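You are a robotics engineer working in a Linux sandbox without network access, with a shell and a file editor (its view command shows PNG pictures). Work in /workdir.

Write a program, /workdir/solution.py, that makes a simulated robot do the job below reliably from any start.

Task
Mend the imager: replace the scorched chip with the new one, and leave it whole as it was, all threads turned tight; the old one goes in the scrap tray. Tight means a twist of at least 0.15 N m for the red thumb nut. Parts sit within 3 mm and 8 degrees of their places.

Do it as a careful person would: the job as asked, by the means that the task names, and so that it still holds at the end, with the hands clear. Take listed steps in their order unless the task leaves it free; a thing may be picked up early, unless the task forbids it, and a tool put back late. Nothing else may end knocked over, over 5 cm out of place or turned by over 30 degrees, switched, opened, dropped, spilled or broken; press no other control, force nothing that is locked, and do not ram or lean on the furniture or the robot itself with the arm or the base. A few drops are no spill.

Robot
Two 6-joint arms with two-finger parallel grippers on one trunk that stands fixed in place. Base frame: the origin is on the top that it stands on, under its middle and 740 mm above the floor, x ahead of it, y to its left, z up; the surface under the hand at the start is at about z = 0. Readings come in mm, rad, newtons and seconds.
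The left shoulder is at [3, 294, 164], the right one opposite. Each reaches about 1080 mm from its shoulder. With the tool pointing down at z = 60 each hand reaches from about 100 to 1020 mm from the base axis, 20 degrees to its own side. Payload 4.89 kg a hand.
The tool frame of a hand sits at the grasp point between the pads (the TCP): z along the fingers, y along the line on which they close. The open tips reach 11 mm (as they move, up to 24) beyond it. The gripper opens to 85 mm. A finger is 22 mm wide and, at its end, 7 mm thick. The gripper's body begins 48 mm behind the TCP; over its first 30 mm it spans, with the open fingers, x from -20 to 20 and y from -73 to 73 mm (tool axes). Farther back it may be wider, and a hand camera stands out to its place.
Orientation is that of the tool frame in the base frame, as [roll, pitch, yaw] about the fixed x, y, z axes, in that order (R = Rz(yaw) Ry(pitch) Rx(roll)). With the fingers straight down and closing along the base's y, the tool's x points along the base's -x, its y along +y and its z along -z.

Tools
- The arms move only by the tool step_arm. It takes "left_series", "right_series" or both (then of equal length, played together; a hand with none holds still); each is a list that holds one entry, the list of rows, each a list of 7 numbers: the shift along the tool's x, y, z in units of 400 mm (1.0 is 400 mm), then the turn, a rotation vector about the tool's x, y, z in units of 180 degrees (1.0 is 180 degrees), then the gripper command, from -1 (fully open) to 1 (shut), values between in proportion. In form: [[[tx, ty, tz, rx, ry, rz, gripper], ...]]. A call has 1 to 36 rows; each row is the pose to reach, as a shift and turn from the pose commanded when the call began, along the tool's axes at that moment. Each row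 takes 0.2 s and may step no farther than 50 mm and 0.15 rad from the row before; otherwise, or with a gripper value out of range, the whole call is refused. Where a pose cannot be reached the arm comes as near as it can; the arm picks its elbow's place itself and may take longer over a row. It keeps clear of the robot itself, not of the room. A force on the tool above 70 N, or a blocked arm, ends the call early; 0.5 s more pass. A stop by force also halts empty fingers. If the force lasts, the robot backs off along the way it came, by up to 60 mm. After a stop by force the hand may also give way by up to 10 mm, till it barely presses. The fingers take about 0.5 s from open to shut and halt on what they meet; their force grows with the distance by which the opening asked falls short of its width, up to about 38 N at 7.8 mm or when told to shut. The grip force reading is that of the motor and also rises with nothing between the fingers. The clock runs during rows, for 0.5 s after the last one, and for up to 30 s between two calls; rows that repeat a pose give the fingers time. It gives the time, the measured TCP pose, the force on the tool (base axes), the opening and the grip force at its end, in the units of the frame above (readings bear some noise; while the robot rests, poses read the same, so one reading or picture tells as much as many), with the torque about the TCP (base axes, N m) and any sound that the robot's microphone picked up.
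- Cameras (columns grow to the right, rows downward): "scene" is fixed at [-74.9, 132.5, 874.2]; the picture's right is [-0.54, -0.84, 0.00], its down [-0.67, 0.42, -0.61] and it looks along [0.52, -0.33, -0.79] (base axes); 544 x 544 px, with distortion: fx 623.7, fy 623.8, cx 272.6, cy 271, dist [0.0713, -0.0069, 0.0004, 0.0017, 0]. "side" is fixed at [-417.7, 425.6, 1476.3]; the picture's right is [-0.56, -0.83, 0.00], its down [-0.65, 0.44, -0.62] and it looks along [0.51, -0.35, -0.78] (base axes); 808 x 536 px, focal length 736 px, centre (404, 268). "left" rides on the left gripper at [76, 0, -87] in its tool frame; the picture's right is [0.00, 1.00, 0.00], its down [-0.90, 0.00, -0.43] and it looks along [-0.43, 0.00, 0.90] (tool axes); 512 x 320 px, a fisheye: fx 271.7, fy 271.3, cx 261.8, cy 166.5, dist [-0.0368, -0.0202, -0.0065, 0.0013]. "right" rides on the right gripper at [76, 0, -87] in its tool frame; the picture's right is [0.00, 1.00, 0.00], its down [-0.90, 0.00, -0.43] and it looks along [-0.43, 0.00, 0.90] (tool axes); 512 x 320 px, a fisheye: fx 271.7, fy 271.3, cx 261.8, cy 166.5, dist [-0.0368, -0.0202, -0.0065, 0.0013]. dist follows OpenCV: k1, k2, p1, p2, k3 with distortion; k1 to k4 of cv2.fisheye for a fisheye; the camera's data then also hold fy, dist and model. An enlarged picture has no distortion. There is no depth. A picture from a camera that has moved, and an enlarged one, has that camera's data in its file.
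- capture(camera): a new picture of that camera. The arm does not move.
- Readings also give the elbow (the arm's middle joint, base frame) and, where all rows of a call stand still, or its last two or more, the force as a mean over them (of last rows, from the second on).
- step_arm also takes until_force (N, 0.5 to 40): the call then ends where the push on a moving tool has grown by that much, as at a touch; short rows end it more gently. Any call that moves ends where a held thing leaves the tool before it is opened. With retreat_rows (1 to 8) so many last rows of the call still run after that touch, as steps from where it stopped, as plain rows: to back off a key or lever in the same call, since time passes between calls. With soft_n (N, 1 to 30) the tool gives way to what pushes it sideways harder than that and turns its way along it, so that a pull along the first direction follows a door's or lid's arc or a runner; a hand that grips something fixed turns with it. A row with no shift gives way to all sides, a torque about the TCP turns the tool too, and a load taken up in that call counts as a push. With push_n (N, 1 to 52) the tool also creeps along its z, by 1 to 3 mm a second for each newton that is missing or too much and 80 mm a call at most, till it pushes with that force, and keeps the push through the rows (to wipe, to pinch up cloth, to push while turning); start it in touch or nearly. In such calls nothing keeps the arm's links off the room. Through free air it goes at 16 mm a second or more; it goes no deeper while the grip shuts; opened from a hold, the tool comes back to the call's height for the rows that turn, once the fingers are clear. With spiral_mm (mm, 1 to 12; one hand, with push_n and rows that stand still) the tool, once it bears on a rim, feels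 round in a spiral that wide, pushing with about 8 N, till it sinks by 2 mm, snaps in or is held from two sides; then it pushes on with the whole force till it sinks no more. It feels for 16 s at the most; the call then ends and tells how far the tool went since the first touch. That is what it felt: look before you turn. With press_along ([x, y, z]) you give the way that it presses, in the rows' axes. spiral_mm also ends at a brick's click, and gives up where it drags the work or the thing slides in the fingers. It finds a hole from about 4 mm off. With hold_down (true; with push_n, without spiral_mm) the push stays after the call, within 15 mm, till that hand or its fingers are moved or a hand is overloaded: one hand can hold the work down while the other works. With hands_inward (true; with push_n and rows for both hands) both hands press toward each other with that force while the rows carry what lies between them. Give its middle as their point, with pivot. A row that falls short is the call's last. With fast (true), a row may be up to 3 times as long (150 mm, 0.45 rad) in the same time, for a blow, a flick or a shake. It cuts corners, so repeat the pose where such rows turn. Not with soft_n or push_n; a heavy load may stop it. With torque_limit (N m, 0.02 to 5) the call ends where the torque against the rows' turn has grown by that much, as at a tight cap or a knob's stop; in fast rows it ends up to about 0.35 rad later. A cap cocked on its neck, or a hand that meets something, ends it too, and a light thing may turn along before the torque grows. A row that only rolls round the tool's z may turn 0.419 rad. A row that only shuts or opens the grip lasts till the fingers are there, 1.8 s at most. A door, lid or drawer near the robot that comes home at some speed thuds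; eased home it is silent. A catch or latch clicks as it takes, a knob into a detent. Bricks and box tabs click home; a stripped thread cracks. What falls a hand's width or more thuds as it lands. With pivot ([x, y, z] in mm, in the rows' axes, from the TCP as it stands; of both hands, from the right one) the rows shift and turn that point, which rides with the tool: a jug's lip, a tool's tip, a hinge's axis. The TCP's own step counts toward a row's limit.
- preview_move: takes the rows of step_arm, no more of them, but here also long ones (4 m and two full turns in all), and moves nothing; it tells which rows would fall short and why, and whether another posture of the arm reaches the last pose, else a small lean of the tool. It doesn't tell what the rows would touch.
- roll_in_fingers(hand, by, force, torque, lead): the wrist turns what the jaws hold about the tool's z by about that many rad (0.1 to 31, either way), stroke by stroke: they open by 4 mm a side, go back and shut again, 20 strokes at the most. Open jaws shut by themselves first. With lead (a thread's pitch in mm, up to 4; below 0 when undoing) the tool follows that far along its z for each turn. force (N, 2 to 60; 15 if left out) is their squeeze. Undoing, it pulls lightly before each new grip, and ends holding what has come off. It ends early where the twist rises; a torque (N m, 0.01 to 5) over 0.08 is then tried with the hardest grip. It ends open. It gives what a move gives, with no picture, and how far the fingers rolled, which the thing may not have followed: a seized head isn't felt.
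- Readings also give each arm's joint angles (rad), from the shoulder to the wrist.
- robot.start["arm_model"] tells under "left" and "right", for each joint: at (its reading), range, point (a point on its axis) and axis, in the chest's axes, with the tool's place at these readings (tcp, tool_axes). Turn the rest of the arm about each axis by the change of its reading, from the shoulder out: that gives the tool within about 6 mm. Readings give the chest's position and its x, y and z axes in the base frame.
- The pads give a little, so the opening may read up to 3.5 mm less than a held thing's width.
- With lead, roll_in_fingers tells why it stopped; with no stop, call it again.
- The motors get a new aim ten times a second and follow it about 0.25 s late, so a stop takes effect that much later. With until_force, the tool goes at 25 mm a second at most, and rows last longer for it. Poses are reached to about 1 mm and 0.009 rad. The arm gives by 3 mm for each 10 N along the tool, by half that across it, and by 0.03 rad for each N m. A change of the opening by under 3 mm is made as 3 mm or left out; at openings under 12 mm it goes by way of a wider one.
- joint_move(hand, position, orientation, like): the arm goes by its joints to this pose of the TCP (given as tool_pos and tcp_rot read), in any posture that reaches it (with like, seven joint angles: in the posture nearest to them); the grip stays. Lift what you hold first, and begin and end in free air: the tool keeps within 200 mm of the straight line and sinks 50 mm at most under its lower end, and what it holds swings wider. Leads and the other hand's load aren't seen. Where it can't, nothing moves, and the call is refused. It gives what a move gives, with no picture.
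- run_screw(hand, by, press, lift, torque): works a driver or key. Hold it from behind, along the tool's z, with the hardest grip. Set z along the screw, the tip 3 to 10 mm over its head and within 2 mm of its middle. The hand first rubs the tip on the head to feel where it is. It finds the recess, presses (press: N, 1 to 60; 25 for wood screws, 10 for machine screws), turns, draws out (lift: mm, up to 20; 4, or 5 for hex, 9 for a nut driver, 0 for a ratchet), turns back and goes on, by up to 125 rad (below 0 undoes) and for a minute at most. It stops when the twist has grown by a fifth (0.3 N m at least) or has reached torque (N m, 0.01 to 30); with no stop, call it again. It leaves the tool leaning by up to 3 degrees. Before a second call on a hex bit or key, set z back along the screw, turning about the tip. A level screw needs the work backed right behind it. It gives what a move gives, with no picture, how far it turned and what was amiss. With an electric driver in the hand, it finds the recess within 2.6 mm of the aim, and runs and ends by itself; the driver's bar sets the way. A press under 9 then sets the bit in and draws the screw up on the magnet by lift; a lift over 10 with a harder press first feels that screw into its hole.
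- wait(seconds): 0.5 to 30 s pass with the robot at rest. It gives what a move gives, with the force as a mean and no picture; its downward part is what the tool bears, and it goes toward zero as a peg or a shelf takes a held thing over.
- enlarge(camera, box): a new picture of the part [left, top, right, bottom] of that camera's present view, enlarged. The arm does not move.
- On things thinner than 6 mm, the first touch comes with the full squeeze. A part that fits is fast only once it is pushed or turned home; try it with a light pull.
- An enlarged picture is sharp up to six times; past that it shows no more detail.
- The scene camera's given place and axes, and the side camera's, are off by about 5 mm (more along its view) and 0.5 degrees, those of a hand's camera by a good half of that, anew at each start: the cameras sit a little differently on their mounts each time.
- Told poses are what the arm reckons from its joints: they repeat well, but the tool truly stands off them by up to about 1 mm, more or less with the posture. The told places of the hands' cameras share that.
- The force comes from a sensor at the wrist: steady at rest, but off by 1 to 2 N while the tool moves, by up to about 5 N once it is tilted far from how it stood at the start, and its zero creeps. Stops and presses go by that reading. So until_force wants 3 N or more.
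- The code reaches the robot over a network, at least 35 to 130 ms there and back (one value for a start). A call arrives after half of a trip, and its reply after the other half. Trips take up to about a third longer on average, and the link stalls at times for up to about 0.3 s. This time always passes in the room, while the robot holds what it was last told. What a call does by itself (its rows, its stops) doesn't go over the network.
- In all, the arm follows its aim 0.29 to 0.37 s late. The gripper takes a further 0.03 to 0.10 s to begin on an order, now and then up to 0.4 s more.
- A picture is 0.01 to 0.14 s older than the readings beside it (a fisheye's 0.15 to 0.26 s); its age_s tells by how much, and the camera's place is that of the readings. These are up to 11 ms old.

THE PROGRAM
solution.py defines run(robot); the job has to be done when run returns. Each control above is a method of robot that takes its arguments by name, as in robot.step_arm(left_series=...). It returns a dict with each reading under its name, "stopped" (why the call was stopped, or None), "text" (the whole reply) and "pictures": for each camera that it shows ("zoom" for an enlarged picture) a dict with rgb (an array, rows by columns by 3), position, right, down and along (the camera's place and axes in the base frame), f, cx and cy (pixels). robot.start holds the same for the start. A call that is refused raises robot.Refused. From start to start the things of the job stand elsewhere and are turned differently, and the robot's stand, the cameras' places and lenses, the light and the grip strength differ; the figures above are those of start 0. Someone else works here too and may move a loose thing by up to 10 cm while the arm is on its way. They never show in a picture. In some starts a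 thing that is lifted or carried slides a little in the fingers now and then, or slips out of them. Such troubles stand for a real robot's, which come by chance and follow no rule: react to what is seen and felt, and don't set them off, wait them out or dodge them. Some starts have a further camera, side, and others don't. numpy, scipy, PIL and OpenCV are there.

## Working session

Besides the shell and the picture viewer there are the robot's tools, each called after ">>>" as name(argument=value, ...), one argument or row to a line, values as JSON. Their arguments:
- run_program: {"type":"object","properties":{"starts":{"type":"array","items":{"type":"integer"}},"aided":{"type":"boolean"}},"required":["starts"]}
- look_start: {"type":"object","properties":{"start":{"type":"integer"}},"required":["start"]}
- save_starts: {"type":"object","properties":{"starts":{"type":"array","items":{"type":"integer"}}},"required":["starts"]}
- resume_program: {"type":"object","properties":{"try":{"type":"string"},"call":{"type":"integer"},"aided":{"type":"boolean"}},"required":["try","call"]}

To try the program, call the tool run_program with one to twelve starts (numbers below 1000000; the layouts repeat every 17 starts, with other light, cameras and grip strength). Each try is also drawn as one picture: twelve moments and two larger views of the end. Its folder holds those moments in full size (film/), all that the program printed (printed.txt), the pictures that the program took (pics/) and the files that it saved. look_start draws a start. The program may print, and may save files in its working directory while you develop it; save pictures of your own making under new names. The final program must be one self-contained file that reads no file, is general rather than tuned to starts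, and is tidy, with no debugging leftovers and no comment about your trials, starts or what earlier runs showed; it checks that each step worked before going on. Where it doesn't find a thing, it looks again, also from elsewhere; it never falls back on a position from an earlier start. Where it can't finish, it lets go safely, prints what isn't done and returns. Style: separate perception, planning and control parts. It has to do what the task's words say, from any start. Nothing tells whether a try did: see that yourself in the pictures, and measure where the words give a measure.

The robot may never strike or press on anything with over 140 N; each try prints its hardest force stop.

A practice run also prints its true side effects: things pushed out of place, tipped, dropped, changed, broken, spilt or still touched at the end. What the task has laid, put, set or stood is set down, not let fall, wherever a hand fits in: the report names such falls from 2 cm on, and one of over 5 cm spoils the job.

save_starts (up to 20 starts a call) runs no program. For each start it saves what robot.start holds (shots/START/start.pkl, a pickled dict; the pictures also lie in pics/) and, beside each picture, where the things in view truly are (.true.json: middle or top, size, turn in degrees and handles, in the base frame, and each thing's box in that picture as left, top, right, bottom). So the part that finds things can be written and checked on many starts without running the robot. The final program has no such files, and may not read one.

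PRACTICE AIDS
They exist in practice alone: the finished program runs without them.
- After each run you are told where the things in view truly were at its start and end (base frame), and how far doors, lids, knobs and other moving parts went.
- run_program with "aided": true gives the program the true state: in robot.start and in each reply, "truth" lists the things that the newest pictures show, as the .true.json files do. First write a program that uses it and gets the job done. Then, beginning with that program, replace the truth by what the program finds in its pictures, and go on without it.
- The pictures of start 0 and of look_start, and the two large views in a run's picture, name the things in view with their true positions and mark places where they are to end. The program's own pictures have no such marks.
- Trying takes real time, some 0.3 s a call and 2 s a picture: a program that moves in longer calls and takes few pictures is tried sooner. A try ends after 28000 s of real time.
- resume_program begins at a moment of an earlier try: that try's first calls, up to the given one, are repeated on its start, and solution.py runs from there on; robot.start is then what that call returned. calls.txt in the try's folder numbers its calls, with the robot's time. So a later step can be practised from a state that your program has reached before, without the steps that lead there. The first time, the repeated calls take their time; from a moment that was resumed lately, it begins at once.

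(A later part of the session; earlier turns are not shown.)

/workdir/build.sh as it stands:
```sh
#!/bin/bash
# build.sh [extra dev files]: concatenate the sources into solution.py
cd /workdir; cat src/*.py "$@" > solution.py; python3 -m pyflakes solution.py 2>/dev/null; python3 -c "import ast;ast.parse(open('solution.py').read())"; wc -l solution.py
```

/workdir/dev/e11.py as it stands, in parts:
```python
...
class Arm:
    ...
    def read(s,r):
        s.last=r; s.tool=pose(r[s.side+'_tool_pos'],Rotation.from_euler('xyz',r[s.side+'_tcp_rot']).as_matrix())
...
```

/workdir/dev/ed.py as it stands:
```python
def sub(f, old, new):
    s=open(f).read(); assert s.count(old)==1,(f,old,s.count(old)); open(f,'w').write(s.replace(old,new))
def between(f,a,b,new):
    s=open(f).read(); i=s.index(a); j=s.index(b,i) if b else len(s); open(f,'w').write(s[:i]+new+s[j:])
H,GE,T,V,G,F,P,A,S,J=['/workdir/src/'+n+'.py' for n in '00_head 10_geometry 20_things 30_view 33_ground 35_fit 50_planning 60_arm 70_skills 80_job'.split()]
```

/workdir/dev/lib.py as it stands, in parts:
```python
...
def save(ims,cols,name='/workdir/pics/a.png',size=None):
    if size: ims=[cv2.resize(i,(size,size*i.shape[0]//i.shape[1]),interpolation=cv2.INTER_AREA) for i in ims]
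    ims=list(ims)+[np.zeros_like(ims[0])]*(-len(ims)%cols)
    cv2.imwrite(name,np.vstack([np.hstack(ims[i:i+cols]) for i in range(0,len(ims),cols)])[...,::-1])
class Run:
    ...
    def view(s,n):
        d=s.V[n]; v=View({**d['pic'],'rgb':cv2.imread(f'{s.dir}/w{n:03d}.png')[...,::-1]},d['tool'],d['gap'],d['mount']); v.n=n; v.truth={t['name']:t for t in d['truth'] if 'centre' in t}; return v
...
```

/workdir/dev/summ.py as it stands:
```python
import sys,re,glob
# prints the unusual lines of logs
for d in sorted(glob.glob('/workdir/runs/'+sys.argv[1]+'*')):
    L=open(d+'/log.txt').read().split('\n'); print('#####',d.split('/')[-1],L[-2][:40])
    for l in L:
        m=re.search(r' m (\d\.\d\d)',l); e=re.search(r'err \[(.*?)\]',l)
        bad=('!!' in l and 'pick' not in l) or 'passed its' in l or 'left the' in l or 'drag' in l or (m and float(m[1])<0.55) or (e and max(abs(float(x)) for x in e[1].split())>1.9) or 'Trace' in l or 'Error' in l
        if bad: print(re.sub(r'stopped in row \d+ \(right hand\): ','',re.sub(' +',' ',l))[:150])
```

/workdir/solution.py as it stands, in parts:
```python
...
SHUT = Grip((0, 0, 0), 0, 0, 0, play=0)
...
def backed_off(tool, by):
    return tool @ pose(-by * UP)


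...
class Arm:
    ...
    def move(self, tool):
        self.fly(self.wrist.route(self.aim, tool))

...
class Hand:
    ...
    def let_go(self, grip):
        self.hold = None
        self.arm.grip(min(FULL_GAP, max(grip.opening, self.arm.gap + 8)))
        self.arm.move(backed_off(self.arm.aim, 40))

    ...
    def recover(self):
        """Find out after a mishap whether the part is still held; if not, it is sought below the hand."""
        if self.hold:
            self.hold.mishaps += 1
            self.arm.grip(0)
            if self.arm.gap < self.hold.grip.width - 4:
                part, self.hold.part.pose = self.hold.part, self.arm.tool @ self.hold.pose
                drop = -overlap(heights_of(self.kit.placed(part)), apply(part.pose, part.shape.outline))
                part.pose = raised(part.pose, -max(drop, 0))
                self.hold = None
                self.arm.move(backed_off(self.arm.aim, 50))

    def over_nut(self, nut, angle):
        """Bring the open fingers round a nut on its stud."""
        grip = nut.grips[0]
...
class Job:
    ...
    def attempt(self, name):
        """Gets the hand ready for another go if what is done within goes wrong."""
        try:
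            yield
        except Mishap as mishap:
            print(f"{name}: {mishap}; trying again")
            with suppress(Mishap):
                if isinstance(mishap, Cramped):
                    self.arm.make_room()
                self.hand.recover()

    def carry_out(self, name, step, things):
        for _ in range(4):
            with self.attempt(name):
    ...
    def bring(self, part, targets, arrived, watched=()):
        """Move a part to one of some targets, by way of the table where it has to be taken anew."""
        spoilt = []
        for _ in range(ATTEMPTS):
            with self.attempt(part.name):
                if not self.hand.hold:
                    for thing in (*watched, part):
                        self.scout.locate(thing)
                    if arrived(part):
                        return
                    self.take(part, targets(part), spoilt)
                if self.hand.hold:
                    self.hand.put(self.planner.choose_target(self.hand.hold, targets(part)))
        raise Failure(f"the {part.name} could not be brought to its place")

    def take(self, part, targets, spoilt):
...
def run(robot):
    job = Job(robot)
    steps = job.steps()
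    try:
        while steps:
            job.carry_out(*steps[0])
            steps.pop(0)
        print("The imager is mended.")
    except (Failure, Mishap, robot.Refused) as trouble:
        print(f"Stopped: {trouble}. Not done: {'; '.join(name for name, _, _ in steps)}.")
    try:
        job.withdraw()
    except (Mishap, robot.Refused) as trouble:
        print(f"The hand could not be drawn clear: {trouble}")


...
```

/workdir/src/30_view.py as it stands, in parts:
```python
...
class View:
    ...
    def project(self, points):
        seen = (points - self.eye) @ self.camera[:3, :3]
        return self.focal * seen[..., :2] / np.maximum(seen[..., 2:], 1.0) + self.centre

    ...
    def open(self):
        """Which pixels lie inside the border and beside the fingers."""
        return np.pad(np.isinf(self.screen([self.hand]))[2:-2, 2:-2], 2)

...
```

>>> run_program(
  starts=[403,404,405,406,407,408,409,410],
  aided=true,
)

```text
start 403: the program ran to its end; ended at 1152 s after 665 calls; force stops 0; side effects: none; picture: runs/044_start403/film.png
truly, at the start (base frame, mm): new chip middle [234.0, -338.0, 5.0], turned -101.0 degrees; chip driver board middle [242.0, -182.0, 76.0], turned -45.0 degrees; backing plate middle [242.0, -182.0, 76.0], turned -45.0 degrees; finned chip cooler middle [242.0, -182.0, 90.0], turned -45.0 degrees; red thumb nut middle [216.0, -156.0, 101.0], turned -45.0 degrees; red thumb nut middle [268.0, -209.0, 101.0], turned -45.0 degrees; scorched chip middle [242.0, -182.0, 57.0], turned -45.0 degrees; scrap tray top [449.0, -308.0, 4.0], turned -45.0 degrees; chip carrier middle [346.0, -382.0, 6.0], turned -45.0 degrees; scrap tray middle [449.0, -308.0, 13.0], turned -45.0 degrees; imager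 leaflet middle [305.0, 86.0, 133.0], turned -46.0 degrees
truly, at the end (base frame, mm): new chip middle [242.0, -182.0, 57.0], turned 135.0 degrees; chip driver board middle [242.0, -182.0, 77.0], turned -46.0 degrees; backing plate middle [242.0, -182.0, 76.0], turned -46.0 degrees; finned chip cooler middle [242.0, -182.0, 90.0], turned -45.0 degrees; red thumb nut middle [216.0, -156.0, 101.0], turned 130.0 degrees; red thumb nut middle [268.0, -209.0, 101.0], turned 73.0 degrees; scorched chip middle [449.0, -308.0, 9.0], turned -15.0 degrees; scrap tray top [449.0, -308.0, 4.0], turned -45.0 degrees; imager leaflet middle [305.0, 86.0, 133.0], turned -46.0 degrees; chip carrier middle [346.0, -382.0, 6.0], turned -45.0 degrees; scrap tray middle [449.0, -308.0, 13.0], turned -45.0 degrees
The imager is mended.

start 404: the program ran to its end; ended at 1130 s after 637 calls; force stops 0; side effects: none; picture: runs/044_start404/film.png
truly, at the start (base frame, mm): new chip middle [214.0, -385.0, 5.0], turned -41.0 degrees; chip driver board middle [242.0, -182.0, 76.0], turned -45.0 degrees; backing plate middle [242.0, -182.0, 76.0], turned -45.0 degrees; finned chip cooler middle [242.0, -182.0, 90.0], turned -45.0 degrees; red thumb nut middle [216.0, -156.0, 101.0], turned -45.0 degrees; red thumb nut middle [268.0, -209.0, 101.0], turned -45.0 degrees; scrap tray top [449.0, -308.0, 4.0], turned -45.0 degrees; imager leaflet middle [324.0, 52.0, 133.0], turned -26.0 degrees; chip carrier middle [346.0, -382.0, 6.0], turned -45.0 degrees; scrap tray middle [449.0, -308.0, 13.0], turned -45.0 degrees
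truly, at the end (base frame, mm): new chip middle [242.0, -182.0, 57.0], turned 135.0 degrees; chip driver board middle [242.0, -183.0, 77.0], turned -45.0 degrees; backing plate middle [242.0, -183.0, 76.0], turned -46.0 degrees; finned chip cooler middle [242.0, -182.0, 90.0], turned -46.0 degrees; red thumb nut middle [216.0, -156.0, 101.0], turned 123.0 degrees; red thumb nut middle [268.0, -209.0, 101.0], turned 100.0 degrees; scorched chip middle [448.0, -308.0, 9.0], turned -15.0 degrees; scrap tray top [449.0, -308.0, 4.0], turned -45.0 degrees; imager leaflet middle [324.0, 52.0, 133.0], turned -26.0 degrees; chip carrier middle [346.0, -382.0, 6.0], turned -45.0 degrees; scrap tray middle [449.0, -308.0, 13.0], turned -45.0 degrees
thumb nut: the part slipped out of the fingers; trying again
The imager is mended.

start 405: the program ran to its end; ended at 1100 s after 630 calls; force stops 0; side effects: none; picture: runs/044_start405/film.png
truly, at the start (base frame, mm): new chip middle [231.0, -198.0, 10.0], turned 98.0 degrees; chip driver board middle [171.0, -112.0, 76.0], turned -45.0 degrees; backing plate middle [171.0, -112.0, 76.0], turned -45.0 degrees; finned chip cooler middle [171.0, -112.0, 90.0], turned -45.0 degrees; red thumb nut middle [145.0, -86.0, 101.0], turned -45.0 degrees; red thumb nut middle [197.0, -138.0, 101.0], turned -45.0 degrees; scrap tray top [124.0, -258.0, 4.0], turned -40.0 degrees; imager leaflet middle [391.0, 53.0, 133.0], turned -39.0 degrees
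truly, at the end (base frame, mm): new chip middle [171.0, -111.0, 57.0], turned 135.0 degrees; chip driver board middle [171.0, -111.0, 77.0], turned -46.0 degrees; backing plate middle [171.0, -112.0, 76.0], turned -46.0 degrees; finned chip cooler middle [171.0, -111.0, 90.0], turned -45.0 degrees; red thumb nut middle [145.0, -86.0, 101.0], turned 112.0 degrees; red thumb nut middle [197.0, -138.0, 101.0], turned 90.0 degrees; scorched chip middle [124.0, -258.0, 9.0], turned 50.0 degrees; scrap tray top [124.0, -258.0, 4.0], turned -40.0 degrees; scrap tray middle [124.0, -258.0, 13.0], turned -40.0 degrees; imager leaflet middle [391.0, 53.0, 133.0], turned -39.0 degrees; chip carrier middle [276.0, -311.0, 6.0], turned -45.0 degrees
The imager is mended.

start 406: the program ran to its end; ended at 1199 s after 695 calls; force stops 0; side effects: none; picture: runs/044_start406/film.png
truly, at the start (base frame, mm): new chip middle [224.0, -259.0, 11.0], turned 21.0 degrees; chip driver board middle [342.0, -100.0, 76.0], turned -90.0 degrees; backing plate middle [342.0, -100.0, 76.0], turned -90.0 degrees; finned chip cooler middle [342.0, -100.0, 90.0], turned -90.0 degrees; red thumb nut middle [342.0, -63.0, 101.0], turned -90.0 degrees; red thumb nut middle [342.0, -137.0, 101.0], turned -90.0 degrees; scrap tray top [374.0, -315.0, 4.0], turned -90.0 degrees; imager leaflet middle [617.0, -101.0, 133.0], turned -109.0 degrees; scrap tray middle [374.0, -315.0, 13.0], turned -90.0 degrees; chip carrier middle [263.0, -260.0, 6.0], turned -85.0 degrees
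truly, at the end (base frame, mm): new chip middle [342.0, -100.0, 57.0], turned -90.0 degrees; chip driver board middle [342.0, -100.0, 77.0], turned -90.0 degrees; backing plate middle [342.0, -100.0, 76.0], turned -90.0 degrees; finned chip cooler middle [342.0, -100.0, 90.0], turned -91.0 degrees; red thumb nut middle [342.0, -63.0, 101.0], turned -164.0 degrees; red thumb nut middle [342.0, -137.0, 101.0], turned 11.0 degrees; scorched chip middle [374.0, -315.0, 9.0], turned 180.0 degrees; scrap tray top [374.0, -315.0, 4.0], turned -90.0 degrees; imager leaflet middle [617.0, -101.0, 133.0], turned -109.0 degrees; chip carrier middle [263.0, -260.0, 6.0], turned -85.0 degrees; scrap tray middle [374.0, -315.0, 13.0], turned -90.0 degrees
thumb nut: the part slipped out of the fingers; trying again
The imager is mended.

start 407: the program ran to its end; ended at 1223 s after 684 calls; force stops 0; side effects: none; picture: runs/044_start407/film.png
truly, at the start (base frame, mm): new chip middle [435.0, -447.0, 5.0], turned 3.0 degrees; chip driver board middle [242.0, -182.0, 76.0], turned -45.0 degrees; backing plate middle [242.0, -182.0, 76.0], turned -45.0 degrees; finned chip cooler middle [242.0, -182.0, 90.0], turned -45.0 degrees; red thumb nut middle [216.0, -156.0, 101.0], turned -45.0 degrees; red thumb nut middle [268.0, -209.0, 101.0], turned -45.0 degrees; scrap tray top [449.0, -308.0, 4.0], turned -45.0 degrees; imager leaflet middle [329.0, 14.0, 133.0], turned -57.0 degrees; chip carrier middle [346.0, -382.0, 6.0], turned -45.0 degrees; scrap tray middle [449.0, -308.0, 13.0], turned -45.0 degrees
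truly, at the end (base frame, mm): new chip middle [242.0, -182.0, 57.0], turned -45.0 degrees; chip driver board middle [242.0, -182.0, 77.0], turned -45.0 degrees; backing plate middle [242.0, -182.0, 76.0], turned -45.0 degrees; finned chip cooler middle [242.0, -183.0, 90.0], turned -45.0 degrees; red thumb nut middle [216.0, -156.0, 101.0], turned 131.0 degrees; red thumb nut middle [268.0, -209.0, 101.0], turned 83.0 degrees; scorched chip middle [449.0, -308.0, 9.0], turned -15.0 degrees; scrap tray top [449.0, -308.0, 4.0], turned -45.0 degrees; imager leaflet middle [329.0, 14.0, 133.0], turned -57.0 degrees; chip carrier middle [346.0, -382.0, 6.0], turned -45.0 degrees; scrap tray middle [449.0, -308.0, 13.0], turned -45.0 degrees
new chip: the part has slid in the fingers; trying again
The imager is mended.

start 408: the program ran to its end; ended at 1090 s after 629 calls; force stops 0; side effects: none; picture: runs/044_start408/film.png
truly, at the start (base frame, mm): new chip middle [271.0, -152.0, 9.0], turned 52.0 degrees; chip driver board middle [342.0, -100.0, 76.0], turned -90.0 degrees; backing plate middle [342.0, -100.0, 76.0], turned -90.0 degrees; finned chip cooler middle [342.0, -100.0, 90.0], turned -90.0 degrees; red thumb nut middle [342.0, -63.0, 101.0], turned -90.0 degrees; red thumb nut middle [342.0, -137.0, 101.0], turned -90.0 degrees; scrap tray top [400.0, -335.0, 4.0], turned -90.0 degrees; imager leaflet middle [643.0, -51.0, 133.0], turned -82.0 degrees; scrap tray middle [400.0, -335.0, 13.0], turned -90.0 degrees; chip carrier middle [275.0, -315.0, 6.0], turned -90.0 degrees
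truly, at the end (base frame, mm): new chip middle [342.0, -100.0, 57.0], turned 90.0 degrees; chip driver board middle [342.0, -100.0, 77.0], turned -90.0 degrees; backing plate middle [342.0, -100.0, 76.0], turned -90.0 degrees; finned chip cooler middle [342.0, -99.0, 90.0], turned -90.0 degrees; red thumb nut middle [342.0, -63.0, 101.0], turned 74.0 degrees; red thumb nut middle [342.0, -137.0, 101.0], turned 36.0 degrees; scorched chip middle [400.0, -335.0, 9.0], turned 180.0 degrees; scrap tray top [400.0, -335.0, 4.0], turned -90.0 degrees; imager leaflet middle [643.0, -51.0, 133.0], turned -82.0 degrees; chip carrier middle [275.0, -315.0, 6.0], turned -90.0 degrees; scrap tray middle [400.0, -335.0, 13.0], turned -90.0 degrees
The imager is mended.

start 409: the program ran to its end; ended at 1214 s after 634 calls; force stops 0; side effects: none; picture: runs/044_start409/film.png
truly, at the start (base frame, mm): new chip middle [344.0, -358.0, 5.0], turned -83.0 degrees; chip driver board middle [171.0, -112.0, 76.0], turned -45.0 degrees; backing plate middle [171.0, -112.0, 76.0], turned -45.0 degrees; finned chip cooler middle [171.0, -112.0, 90.0], turned -45.0 degrees; red thumb nut middle [145.0, -86.0, 101.0], turned -45.0 degrees; red thumb nut middle [197.0, -138.0, 101.0], turned -45.0 degrees; scrap tray top [378.0, -237.0, 4.0], turned -45.0 degrees; imager leaflet middle [363.0, 44.0, 133.0], turned -52.0 degrees; scrap tray middle [378.0, -237.0, 13.0], turned -45.0 degrees; chip carrier middle [276.0, -311.0, 6.0], turned -45.0 degrees
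truly, at the end (base frame, mm): new chip middle [171.0, -112.0, 57.0], turned 135.0 degrees; chip driver board middle [171.0, -112.0, 77.0], turned -46.0 degrees; backing plate middle [172.0, -112.0, 76.0], turned -45.0 degrees; finned chip cooler middle [171.0, -112.0, 90.0], turned -46.0 degrees; red thumb nut middle [145.0, -86.0, 101.0], turned 111.0 degrees; red thumb nut middle [197.0, -138.0, 101.0], turned 78.0 degrees; scorched chip middle [377.0, -237.0, 9.0], turned -165.0 degrees; scrap tray top [378.0, -237.0, 4.0], turned -45.0 degrees; imager leaflet middle [363.0, 44.0, 133.0], turned -52.0 degrees; chip carrier middle [276.0, -311.0, 6.0], turned -45.0 degrees; scrap tray middle [378.0, -237.0, 13.0], turned -45.0 degrees
The imager is mended.

start 410: the program ran to its end; ended at 1244 s after 719 calls; force stops 0; side effects: none; picture: runs/044_start410/film.png
truly, at the start (base frame, mm): new chip middle [132.0, -237.0, 5.0], turned 117.0 degrees; chip driver board middle [242.0, -112.0, 76.0], turned -45.0 degrees; backing plate middle [242.0, -112.0, 76.0], turned -45.0 degrees; finned chip cooler middle [242.0, -112.0, 90.0], turned -45.0 degrees; red thumb nut middle [216.0, -86.0, 101.0], turned -45.0 degrees; red thumb nut middle [268.0, -138.0, 101.0], turned -45.0 degrees; scorched chip middle [242.0, -112.0, 57.0], turned -45.0 degrees; scrap tray top [449.0, -237.0, 4.0], turned -45.0 degrees; imager leaflet middle [306.0, 77.0, 133.0], turned -41.0 degrees; chip carrier middle [346.0, -311.0, 6.0], turned -45.0 degrees; scrap tray middle [449.0, -237.0, 13.0], turned -45.0 degrees
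truly, at the end (base frame, mm): new chip middle [242.0, -112.0, 57.0], turned 135.0 degrees; chip driver board middle [242.0, -112.0, 77.0], turned -45.0 degrees; backing plate middle [242.0, -111.0, 76.0], turned -45.0 degrees; finned chip cooler middle [242.0, -111.0, 90.0], turned -45.0 degrees; red thumb nut middle [216.0, -86.0, 101.0], turned 106.0 degrees; red thumb nut middle [268.0, -138.0, 101.0], turned 84.0 degrees; scorched chip middle [449.0, -237.0, 9.0], turned 15.0 degrees; scrap tray top [449.0, -237.0, 4.0], turned -45.0 degrees; imager leaflet middle [306.0, 77.0, 133.0], turned -41.0 degrees; chip carrier middle [346.0, -311.0, 6.0], turned -45.0 degrees; scrap tray middle [449.0, -237.0, 13.0], turned -45.0 degrees
cooler: the fingers did not close on the part; trying again
The imager is mended.
```

```bash
cd /workdir && python3 dev/summ.py 044 | cut -c1-150; grep -n "chip" runs/044_start403/log.txt | grep -E "examine|==" | cut -c1-120
```

```text
##### 044_start403 1151.5 END 57.875282306
 537.1 find_in_hand -> w49 m 0.97 d [-1.5 -0.1 1.9] [-0. 0.014 0. ] err [ 0.1 1.3 -2. ] T yaw -101.0 tilt 0 
##### 044_start404 1130.2 END 56.749337929
 194.1 # 96 STOP the held thing left the tool; the comm [320.1, -293.0, 56.1] gap 0.0 F [0.1, -1.1, 0.3] 
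 194.1 put !! the part slipped out of the fingers
##### 044_start405 1100.2 END 56.733637193
 511.2 find_in_hand -> w45 m 0.75 d [-2.4 -0.4 3.4] [ 0.001 -0.112 -0.002] err [ 0.6 -1.4 -3.7] T yaw -45.0 tilt 0 
##### 044_start406 1199.4 END 61.231130028
 324.8 # 160 STOP the held thing left the tool; the comm [266.1, -38.9, 108.5] gap 0.0 F [0.9, -0.6, -0.3] 
 324.8 put !! the part slipped out of the fingers
##### 044_start407 1223.4 END 58.72543066
 564.4 put !! the part has slid in the fingers
##### 044_start408 1090.0 END 56.770458051
##### 044_start409 1214.2 END 57.253399388
 945.2 find_in_hand -> w88 m 0.54 d [-0.6 -0.1 0.2] [-0.001 0.004 0. ] err [ 1.3 0.9 -1.6] T yaw 7.0 tilt 1 
##### 044_start410 1243.5 END 67.816254417
 764.5 close_on !! the fingers did not close on the part
 780.0 examine -> cooler w79 [429.2 -474.4 5.4 yaw 128 tilt 23.2] m 0.36 err [-4.8 7.1 4.6] T yaw -47.0 tilt 0 cpu 4.4
9:  67.2 examine -> new chip w10 [233.1 -337.7 0.0 yaw -101 tilt 0.0] m 0.92 err [-0.9  0.3 -0.1] T yaw -101.0 tilt 0 
54: 477.9 == 7 put the scorched chip in the scrap tray call 253
56: 489.3 examine -> scorched chip w42 [241.5 -182.2 52.4 yaw -45 tilt 2.8] m 0.84 err [-0.4 -0.4  0.2] T yaw -45.0 tilt
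62: 524.7 examine -> scorched chip w47 [448.4 -307.8 4.0 yaw -15 tilt 0.0] m 0.86 err [-0.6  0.2 -0.1] T yaw -15.0 tilt 
63: 524.7 == 8 fit the new chip call 284
64: 528.0 examine -> new chip w48 [233.2 -337.7 0.0 yaw 79 tilt 0.0] m 0.94 err [-0.8  0.3 -0.1] T yaw -101.0 tilt 0 
82: 560.4 examine -> new chip w52 [351.7 -252.9 -0.0 yaw -45 tilt 0.0] m 0.93 err [-0.3  0.1 -0.2] T yaw 135.0 tilt 0 
91: 597.1 examine -> new chip w56 [241.3 -182.9 52.4 yaw -45 tilt 0.8] m 0.86 err [-0.7  0.1  0.2] T yaw 135.0 tilt 0 
```

```bash
cd /workdir && cat > /tmp/t4.py <<'E'
exec(open('/workdir/dev/lib.py').read())
r=Run('044_start403'); ims=[]
for n,p in ((42,(242,-182,60)),(52,(351,-253,8)),(56,(242,-182,60)),(54,(242,-182,60))):
    v=r.view(n); u=v.project(np.array(p,float)).astype(int); im=np.pad(v.rgb,((110,110),(110,110),(0,0)))[u[1]:u[1]+220,u[0]:u[0]+220]
    ims.append(cv2.resize(im,(550,550),interpolation=cv2.INTER_CUBIC))
save(ims,2)
E
python3 /tmp/t4.py
```

```text
(no output)
```

View /workdir/pics/a.png

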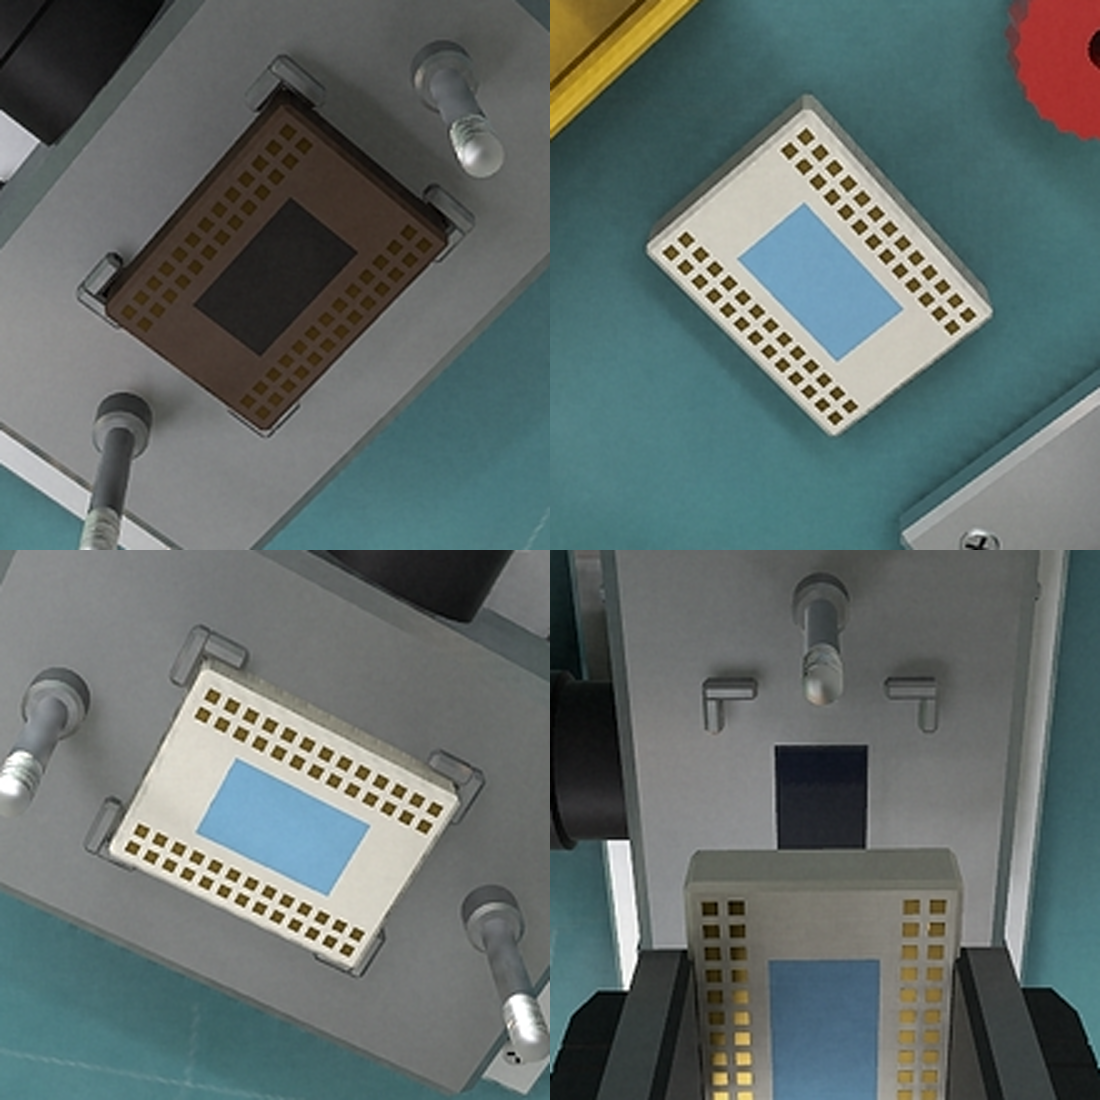

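View /workdir/runs/044_start403/film.png

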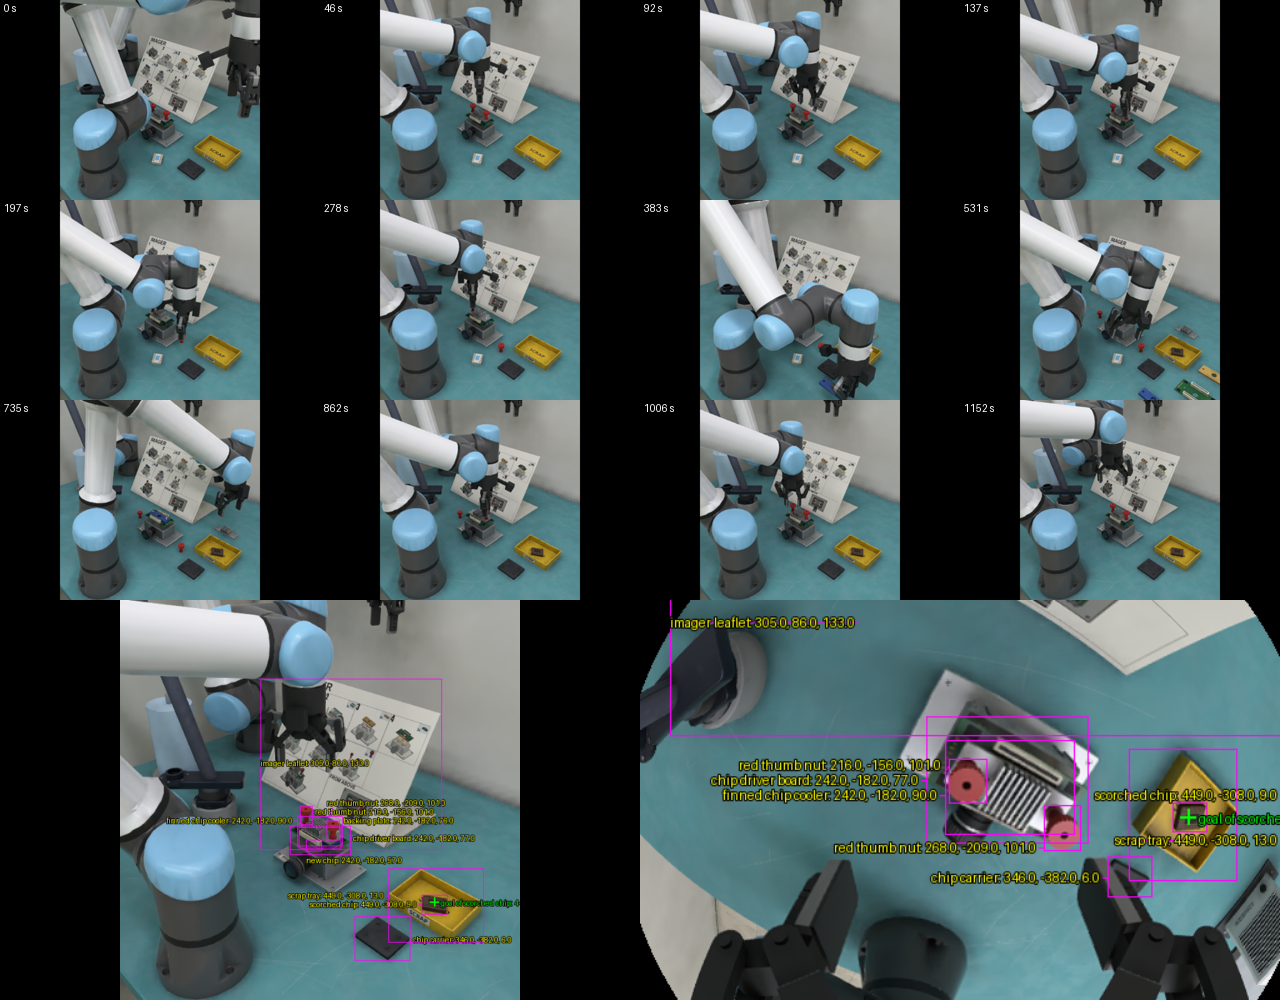

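```bash
cd /workdir && python3 - <<'E'
exec(open('dev/ed.py').read())
sub(S,'''        """Find out after a mishap whether the part is still held; if not, it is sought below the hand."""
''','''        """Find out after a mishap whether the part is still held; if not, it is sought below the hand.

        Anything else that the fingers are shut on, such as a nut on its stud, is let go.
        """
''')
sub(S,'''                self.arm.move(backed_off(self.arm.aim, 50))
''','''                self.arm.move(backed_off(self.arm.aim, 50))
        elif self.arm.opening == 0 and self.arm.gap > 3:
            self.let_go(SHUT)
''')
sub(J,'''        if self.hand.hold:
            hold = self.hand.hold
            try:
''','''        self.hand.recover()
        if hold := self.hand.hold:
            try:
''')
sub(J,'''    except (Failure, Mishap, robot.Refused) as trouble:
''','''    except Exception as trouble:  # whatever it is, the hand still has to let go safely
''')
E
./build.sh; awk 'length > 120' solution.py; grep -n -i -E "truth|pickle|open\(|trial|debug" solution.py; tail -32 solution.py; cp solution.py /tmp/final_candidate_b.py; md5sum solution.py
```

```text
1870 solution.py
476:    def open(self):
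646:        def misses(trial):
647:            tried = things(trial * spread)
709:    by = adjust(views, lambda trial: [(thing.shape, moved(guess, frame, trial))], spread, others)
            self.hand.tighten(nut)
        for part in (self.kit.cooler, *self.kit.nuts):
            self.scout.gauge(part)
            if not self.in_place(part) or self.offset_from_seat(part)[1] > 1.3:
                raise Mishap(f"the {part.name} does not sit down")

    def withdraw(self):
        """Set down what is still held, and lift the hand clear."""
        self.hand.recover()
        if hold := self.hand.hold:
            try:
                self.hand.put(self.planner.choose_target(hold, self.planner.targets_on_table(hold.part)))
            except Mishap:
                self.arm.feel(raised(self.arm.aim, -self.arm.aim[2, 3]), 6)
                self.hand.let_go(hold.grip)
        self.arm.rise_to(220)


def run(robot):
    job = Job(robot)
    steps = job.steps()
    try:
        while steps:
            job.carry_out(*steps[0])
            steps.pop(0)
        print("The imager is mended.")
    except Exception as trouble:  # whatever it is, the hand still has to let go safely
        print(f"Stopped: {trouble}. Not done: {'; '.join(name for name, _, _ in steps)}.")
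    try:
        job.withdraw()
    except (Mishap, robot.Refused) as trouble:
        print(f"The hand could not be drawn clear: {trouble}")
585fcab09c271b60641e4a71f658a31a  solution.py
```

>>> run_program(
  starts=[1003,1004,1005,1006,1007,1008,1009,1010],
)

```text
start 1003: the program ran to its end; ended at 1122 s after 640 calls; force stops 0; side effects: none; picture: runs/045_start1003/film.png
truly, at the start (base frame, mm): new chip middle [271.0, -152.0, 9.0], turned 52.0 degrees; chip driver board middle [342.0, -100.0, 76.0], turned -90.0 degrees; backing plate middle [342.0, -100.0, 76.0], turned -90.0 degrees; finned chip cooler middle [342.0, -100.0, 90.0], turned -90.0 degrees; red thumb nut middle [342.0, -63.0, 101.0], turned -90.0 degrees; red thumb nut middle [342.0, -137.0, 101.0], turned -90.0 degrees; scrap tray top [400.0, -335.0, 4.0], turned -90.0 degrees; imager leaflet middle [643.0, -51.0, 133.0], turned -82.0 degrees; scrap tray middle [400.0, -335.0, 13.0], turned -90.0 degrees; chip carrier middle [275.0, -315.0, 6.0], turned -90.0 degrees
truly, at the end (base frame, mm): new chip middle [342.0, -100.0, 57.0], turned 90.0 degrees; chip driver board middle [342.0, -100.0, 77.0], turned -90.0 degrees; backing plate middle [342.0, -100.0, 76.0], turned -91.0 degrees; finned chip cooler middle [342.0, -100.0, 90.0], turned -90.0 degrees; red thumb nut middle [342.0, -63.0, 101.0], turned 54.0 degrees; red thumb nut middle [342.0, -137.0, 101.0], turned 7.0 degrees; scorched chip middle [401.0, -334.0, 9.0], turned -180.0 degrees; scrap tray top [400.0, -335.0, 4.0], turned -90.0 degrees; imager leaflet middle [643.0, -51.0, 133.0], turned -82.0 degrees; chip carrier middle [275.0, -315.0, 6.0], turned -90.0 degrees; scrap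 tray middle [400.0, -335.0, 13.0], turned -90.0 degrees
The imager is mended.

start 1004: the program ran to its end; ended at 1212 s after 707 calls; force stops 0; side effects: none; picture: runs/045_start1004/film.png
truly, at the start (base frame, mm): new chip middle [344.0, -358.0, 5.0], turned -83.0 degrees; chip driver board middle [171.0, -112.0, 76.0], turned -45.0 degrees; backing plate middle [171.0, -112.0, 76.0], turned -45.0 degrees; finned chip cooler middle [171.0, -112.0, 90.0], turned -45.0 degrees; red thumb nut middle [145.0, -86.0, 101.0], turned -45.0 degrees; red thumb nut middle [197.0, -138.0, 101.0], turned -45.0 degrees; scrap tray top [378.0, -237.0, 4.0], turned -45.0 degrees; imager leaflet middle [363.0, 44.0, 133.0], turned -52.0 degrees; chip carrier middle [276.0, -311.0, 6.0], turned -45.0 degrees; scrap tray middle [378.0, -237.0, 13.0], turned -45.0 degrees
truly, at the end (base frame, mm): new chip middle [171.0, -111.0, 57.0], turned 135.0 degrees; chip driver board middle [171.0, -112.0, 77.0], turned -45.0 degrees; backing plate middle [172.0, -112.0, 76.0], turned -45.0 degrees; finned chip cooler middle [171.0, -111.0, 90.0], turned -46.0 degrees; red thumb nut middle [145.0, -86.0, 101.0], turned -114.0 degrees; red thumb nut middle [197.0, -138.0, 101.0], turned 89.0 degrees; scorched chip middle [379.0, -237.0, 9.0], turned -165.0 degrees; scrap tray top [378.0, -237.0, 4.0], turned -45.0 degrees; imager leaflet middle [363.0, 44.0, 133.0], turned -52.0 degrees; chip carrier middle [276.0, -311.0, 6.0], turned -45.0 degrees; scrap tray middle [378.0, -237.0, 13.0], turned -45.0 degrees
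thumb nut: the part slipped out of the fingers; trying again
backing plate: the part slipped out of the fingers; trying again
contact frame: the part slipped out of the fingers; trying again
backing plate: the fingers did not close on the part; trying again
backing plate: the fingers did not close on the part; trying again
The imager is mended.

start 1005: the program ran to its end; ended at 1152 s after 690 calls; force stops 0; side effects: none; picture: runs/045_start1005/film.png
truly, at the start (base frame, mm): new chip middle [132.0, -237.0, 5.0], turned 117.0 degrees; chip driver board middle [242.0, -112.0, 76.0], turned -45.0 degrees; backing plate middle [242.0, -112.0, 76.0], turned -45.0 degrees; finned chip cooler middle [242.0, -112.0, 90.0], turned -45.0 degrees; red thumb nut middle [216.0, -86.0, 101.0], turned -45.0 degrees; red thumb nut middle [268.0, -138.0, 101.0], turned -45.0 degrees; scorched chip middle [242.0, -112.0, 57.0], turned -45.0 degrees; scrap tray top [449.0, -237.0, 4.0], turned -45.0 degrees; imager leaflet middle [306.0, 77.0, 133.0], turned -41.0 degrees; chip carrier middle [346.0, -311.0, 6.0], turned -45.0 degrees; scrap tray middle [449.0, -237.0, 13.0], turned -45.0 degrees
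truly, at the end (base frame, mm): new chip middle [242.0, -112.0, 57.0], turned 135.0 degrees; chip driver board middle [242.0, -112.0, 77.0], turned -46.0 degrees; backing plate middle [242.0, -112.0, 76.0], turned -45.0 degrees; finned chip cooler middle [242.0, -112.0, 90.0], turned -46.0 degrees; red thumb nut middle [216.0, -86.0, 101.0], turned 86.0 degrees; red thumb nut middle [268.0, -138.0, 101.0], turned 87.0 degrees; scorched chip middle [448.0, -236.0, 9.0], turned 15.0 degrees; scrap tray top [449.0, -237.0, 4.0], turned -45.0 degrees; imager leaflet middle [306.0, 77.0, 133.0], turned -41.0 degrees; chip carrier middle [346.0, -311.0, 6.0], turned -45.0 degrees; scrap tray middle [449.0, -237.0, 13.0], turned -45.0 degrees
backing plate: the fingers did not close on the part; trying again
The imager is mended.

start 1006: the program ran to its end; ended at 1265 s after 685 calls; force stops 0; side effects: none; picture: runs/045_start1006/film.png
truly, at the start (base frame, mm): new chip middle [174.0, -108.0, 10.0], turned 105.0 degrees; chip driver board middle [242.0, -182.0, 76.0], turned -45.0 degrees; backing plate middle [242.0, -182.0, 76.0], turned -45.0 degrees; finned chip cooler middle [242.0, -182.0, 90.0], turned -45.0 degrees; red thumb nut middle [216.0, -156.0, 101.0], turned -45.0 degrees; red thumb nut middle [268.0, -209.0, 101.0], turned -45.0 degrees; scorched chip middle [242.0, -182.0, 57.0], turned -45.0 degrees; scrap tray top [449.0, -308.0, 4.0], turned -45.0 degrees; imager leaflet middle [360.0, 95.0, 133.0], turned -37.0 degrees; scrap tray middle [449.0, -308.0, 13.0], turned -45.0 degrees; chip carrier middle [346.0, -382.0, 6.0], turned -45.0 degrees
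truly, at the end (base frame, mm): new chip middle [242.0, -182.0, 57.0], turned -46.0 degrees; chip driver board middle [242.0, -182.0, 77.0], turned -45.0 degrees; backing plate middle [242.0, -182.0, 76.0], turned -45.0 degrees; finned chip cooler middle [242.0, -183.0, 90.0], turned -45.0 degrees; red thumb nut middle [216.0, -156.0, 101.0], turned 118.0 degrees; red thumb nut middle [268.0, -209.0, 101.0], turned 84.0 degrees; scorched chip middle [449.0, -308.0, 9.0], turned -15.0 degrees; scrap tray top [449.0, -308.0, 4.0], turned -45.0 degrees; imager leaflet middle [360.0, 95.0, 133.0], turned -37.0 degrees; chip carrier middle [346.0, -382.0, 6.0], turned -45.0 degrees; scrap tray middle [449.0, -308.0, 13.0], turned -45.0 degrees
The imager is mended.

start 1007: the program ran to its end; ended at 1112 s after 626 calls; force stops 0; side effects: none; picture: runs/045_start1007/film.png
truly, at the start (base frame, mm): new chip middle [179.0, -55.0, 5.0], turned 63.0 degrees; chip driver board middle [342.0, -100.0, 76.0], turned -90.0 degrees; backing plate middle [342.0, -100.0, 76.0], turned -90.0 degrees; finned chip cooler middle [342.0, -100.0, 90.0], turned -90.0 degrees; red thumb nut middle [342.0, -63.0, 101.0], turned -90.0 degrees; red thumb nut middle [342.0, -137.0, 101.0], turned -90.0 degrees; scrap tray top [388.0, -273.0, 4.0], turned -112.0 degrees; imager leaflet middle [616.0, 36.0, 133.0], turned -98.0 degrees; scrap tray middle [388.0, -273.0, 13.0], turned -112.0 degrees; chip carrier middle [275.0, -315.0, 6.0], turned -90.0 degrees
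truly, at the end (base frame, mm): new chip middle [342.0, -100.0, 57.0], turned 90.0 degrees; chip driver board middle [343.0, -100.0, 77.0], turned -90.0 degrees; backing plate middle [342.0, -100.0, 76.0], turned -90.0 degrees; finned chip cooler middle [342.0, -100.0, 90.0], turned -90.0 degrees; red thumb nut middle [342.0, -63.0, 101.0], turned 51.0 degrees; red thumb nut middle [342.0, -137.0, 101.0], turned 55.0 degrees; scorched chip middle [388.0, -273.0, 9.0], turned -172.0 degrees; scrap tray top [388.0, -273.0, 4.0], turned -112.0 degrees; scrap tray middle [388.0, -273.0, 13.0], turned -112.0 degrees; imager leaflet middle [616.0, 36.0, 133.0], turned -98.0 degrees; chip carrier middle [275.0, -315.0, 6.0], turned -90.0 degrees
The imager is mended.

start 1008: the program ran to its end; ended at 1199 s after 682 calls; force stops 0; side effects: none; picture: runs/045_start1008/film.png
truly, at the start (base frame, mm): new chip middle [109.0, -293.0, 5.0], turned 121.0 degrees; chip driver board middle [206.0, -147.0, 76.0], turned -45.0 degrees; backing plate middle [206.0, -147.0, 76.0], turned -45.0 degrees; finned chip cooler middle [206.0, -147.0, 90.0], turned -45.0 degrees; red thumb nut middle [180.0, -121.0, 101.0], turned -45.0 degrees; red thumb nut middle [233.0, -173.0, 101.0], turned -45.0 degrees; scrap tray top [414.0, -272.0, 4.0], turned -45.0 degrees; scrap tray middle [414.0, -272.0, 13.0], turned -45.0 degrees; imager leaflet middle [261.0, 85.0, 133.0], turned -31.0 degrees; chip carrier middle [311.0, -346.0, 6.0], turned -45.0 degrees
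truly, at the end (base frame, mm): new chip middle [207.0, -147.0, 57.0], turned -45.0 degrees; chip driver board middle [207.0, -147.0, 77.0], turned -45.0 degrees; backing plate middle [207.0, -147.0, 76.0], turned -45.0 degrees; finned chip cooler middle [207.0, -147.0, 90.0], turned -45.0 degrees; red thumb nut middle [180.0, -121.0, 101.0], turned 114.0 degrees; red thumb nut middle [233.0, -173.0, 101.0], turned 103.0 degrees; scorched chip middle [414.0, -272.0, 9.0], turned 15.0 degrees; scrap tray top [414.0, -272.0, 4.0], turned -45.0 degrees; imager leaflet middle [261.0, 85.0, 133.0], turned -31.0 degrees; chip carrier middle [311.0, -346.0, 6.0], turned -45.0 degrees; scrap tray middle [414.0, -272.0, 13.0], turned -45.0 degrees
new chip: the part slipped out of the fingers; trying again
cooler: the part slipped out of the fingers; trying again
The imager is mended.

start 1009: the program ran to its end; ended at 1173 s after 662 calls; force stops 0; side effects: none; picture: runs/045_start1009/film.png
truly, at the start (base frame, mm): new chip middle [250.0, -391.0, 11.0], turned 85.0 degrees; chip driver board middle [242.0, -112.0, 76.0], turned -45.0 degrees; backing plate middle [242.0, -112.0, 76.0], turned -45.0 degrees; finned chip cooler middle [242.0, -112.0, 90.0], turned -45.0 degrees; red thumb nut middle [216.0, -86.0, 101.0], turned -45.0 degrees; red thumb nut middle [268.0, -138.0, 101.0], turned -45.0 degrees; scorched chip middle [242.0, -112.0, 57.0], turned -45.0 degrees; scrap tray top [449.0, -237.0, 4.0], turned -45.0 degrees; imager leaflet middle [478.0, 73.0, 133.0], turned -52.0 degrees; scrap tray middle [449.0, -237.0, 13.0], turned -45.0 degrees
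truly, at the end (base frame, mm): new chip middle [242.0, -112.0, 57.0], turned 135.0 degrees; chip driver board middle [242.0, -111.0, 77.0], turned -45.0 degrees; backing plate middle [242.0, -111.0, 76.0], turned -45.0 degrees; finned chip cooler middle [242.0, -112.0, 90.0], turned -45.0 degrees; red thumb nut middle [216.0, -86.0, 101.0], turned 106.0 degrees; red thumb nut middle [268.0, -138.0, 101.0], turned 69.0 degrees; scorched chip middle [449.0, -237.0, 9.0], turned 15.0 degrees; scrap tray top [449.0, -237.0, 4.0], turned -45.0 degrees; imager leaflet middle [478.0, 73.0, 133.0], turned -52.0 degrees; chip carrier middle [227.0, -350.0, 6.0], turned -48.0 degrees; scrap tray middle [449.0, -237.0, 13.0], turned -45.0 degrees
new chip: the part has slid in the fingers; trying again
The imager is mended.

start 1010: the program ran to its end; ended at 95 s after 45 calls; force stops 0; side effects: none; picture: runs/045_start1010/film.png
truly, at the start (base frame, mm): new chip middle [254.0, -403.0, 5.0], turned 146.0 degrees; chip driver board middle [242.0, -182.0, 76.0], turned -45.0 degrees; backing plate middle [242.0, -182.0, 76.0], turned -45.0 degrees; finned chip cooler middle [242.0, -182.0, 90.0], turned -45.0 degrees; red thumb nut middle [216.0, -156.0, 101.0], turned -45.0 degrees; red thumb nut middle [268.0, -209.0, 101.0], turned -45.0 degrees; scrap tray top [387.0, -264.0, 4.0], turned -32.0 degrees; imager leaflet middle [377.0, 33.0, 133.0], turned -46.0 degrees; chip carrier middle [346.0, -382.0, 6.0], turned -45.0 degrees; scrap tray middle [387.0, -264.0, 13.0], turned -32.0 degrees
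truly, at the end (base frame, mm): new chip middle [254.0, -403.0, 5.0], turned 146.0 degrees; chip driver board middle [242.0, -182.0, 76.0], turned -45.0 degrees; backing plate middle [242.0, -182.0, 76.0], turned -45.0 degrees; finned chip cooler middle [242.0, -182.0, 90.0], turned -45.0 degrees; red thumb nut middle [216.0, -156.0, 101.0], turned -45.0 degrees; red thumb nut middle [268.0, -209.0, 101.0], turned -45.0 degrees; scrap tray top [387.0, -264.0, 4.0], turned -32.0 degrees; scrap tray middle [387.0, -264.0, 13.0], turned -32.0 degrees; imager leaflet middle [377.0, 33.0, 133.0], turned -46.0 degrees; chip carrier middle [346.0, -382.0, 6.0], turned -45.0 degrees
Stopped: the imager was not found. Not done: look over the table; take off the thumb nut; take off the thumb nut; take off the cooler; take off the backing plate; take off the driver board; take off the contact frame; put the scorched chip in the scrap tray; fit the new chip; fit the contact frame; fit the driver board; fit the backing plate; fit the cooler; screw on the thumb nut; screw on the thumb nut; turn the thumb nuts tight.
```

```bash
cd /workdir && ls runs/045_start1010/pics | head -60; cat runs/045_start1010/calls.txt | tr '\n' ';' | cut -c1-1200
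```

```text
000_left.json
000_left.png
000_right.json
000_right.png
000_scene.json
000_scene.png
000_side.json
000_side.png
008_zoom.json
008_zoom.png
010_zoom.json
010_zoom.png
013_zoom.json
013_zoom.png
015_zoom.json
015_zoom.png
019_zoom.json
019_zoom.png
023_zoom.json
023_zoom.png
026_zoom.json
026_zoom.png
030_zoom.json
030_zoom.png
033_zoom.json
033_zoom.png
035_zoom.json
035_zoom.png
038_zoom.json
038_zoom.png
040_zoom.json
040_zoom.png
044_zoom.json
044_zoom.png
048_zoom.json
048_zoom.png
051_zoom.json
051_zoom.png
055_zoom.json
055_zoom.png
1 1.7 s step_arm;2 5.2 s step_arm;3 7.1 s step_arm;4 8.6 s step_arm;5 13.9 s step_arm;6 14.0 s enlarge;7 17.1 s step_arm;8 17.2 s enlarge;9 21.1 s step_arm;10 21.2 s enlarge;11 25.6 s step_arm;12 25.6 s enlarge;13 28.3 s preview_move;14 30.8 s step_arm;15 31.0 s enlarge;16 31.1 s preview_move;17 34.6 s step_arm;18 34.7 s enlarge;19 34.8 s preview_move;20 38.3 s step_arm;21 38.4 s enlarge;22 38.5 s preview_move;23 46.4 s step_arm;24 46.5 s enlarge;25 53.3 s step_arm;26 53.4 s enlarge;27 57.1 s step_arm;28 57.2 s enlarge;29 61.9 s step_arm;30 62.0 s enlarge;31 66.7 s step_arm;32 66.8 s enlarge;33 73.6 s preview_move;34 76.1 s step_arm;35 76.2 s enlarge;36 76.5 s preview_move;37 80.0 s step_arm;38 80.0 s enlarge;39 80.1 s preview_move;40 83.4 s step_arm;41 83.5 s enlarge;42 83.6 s preview_move;43 91.3 s step_arm;44 91.4 s enlarge;45 95.4 s step_arm;
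```

```bash
cd /workdir && cat runs/045_start1010/pics/019_zoom.json; cat > /tmp/t5.py <<'E'
exec(open('/workdir/dev/lib.py').read())
fs=sorted(glob.glob('/workdir/runs/045_start1010/pics/*_zoom.png'))
save([cv2.imread(f)[...,::-1] for f in fs],4,size=380)
E
python3 /tmp/t5.py
```

```text
{"position": [249.8, -258.9, 266.6], "right": [-0.9967, -0.0815, -0.002], "down": [-0.0744, 0.8998, 0.4299], "along": [-0.0332, 0.4286, -0.9029], "f": 536.8, "cx": 260.7, "cy": 299.4, "age_s": 0.17}
```

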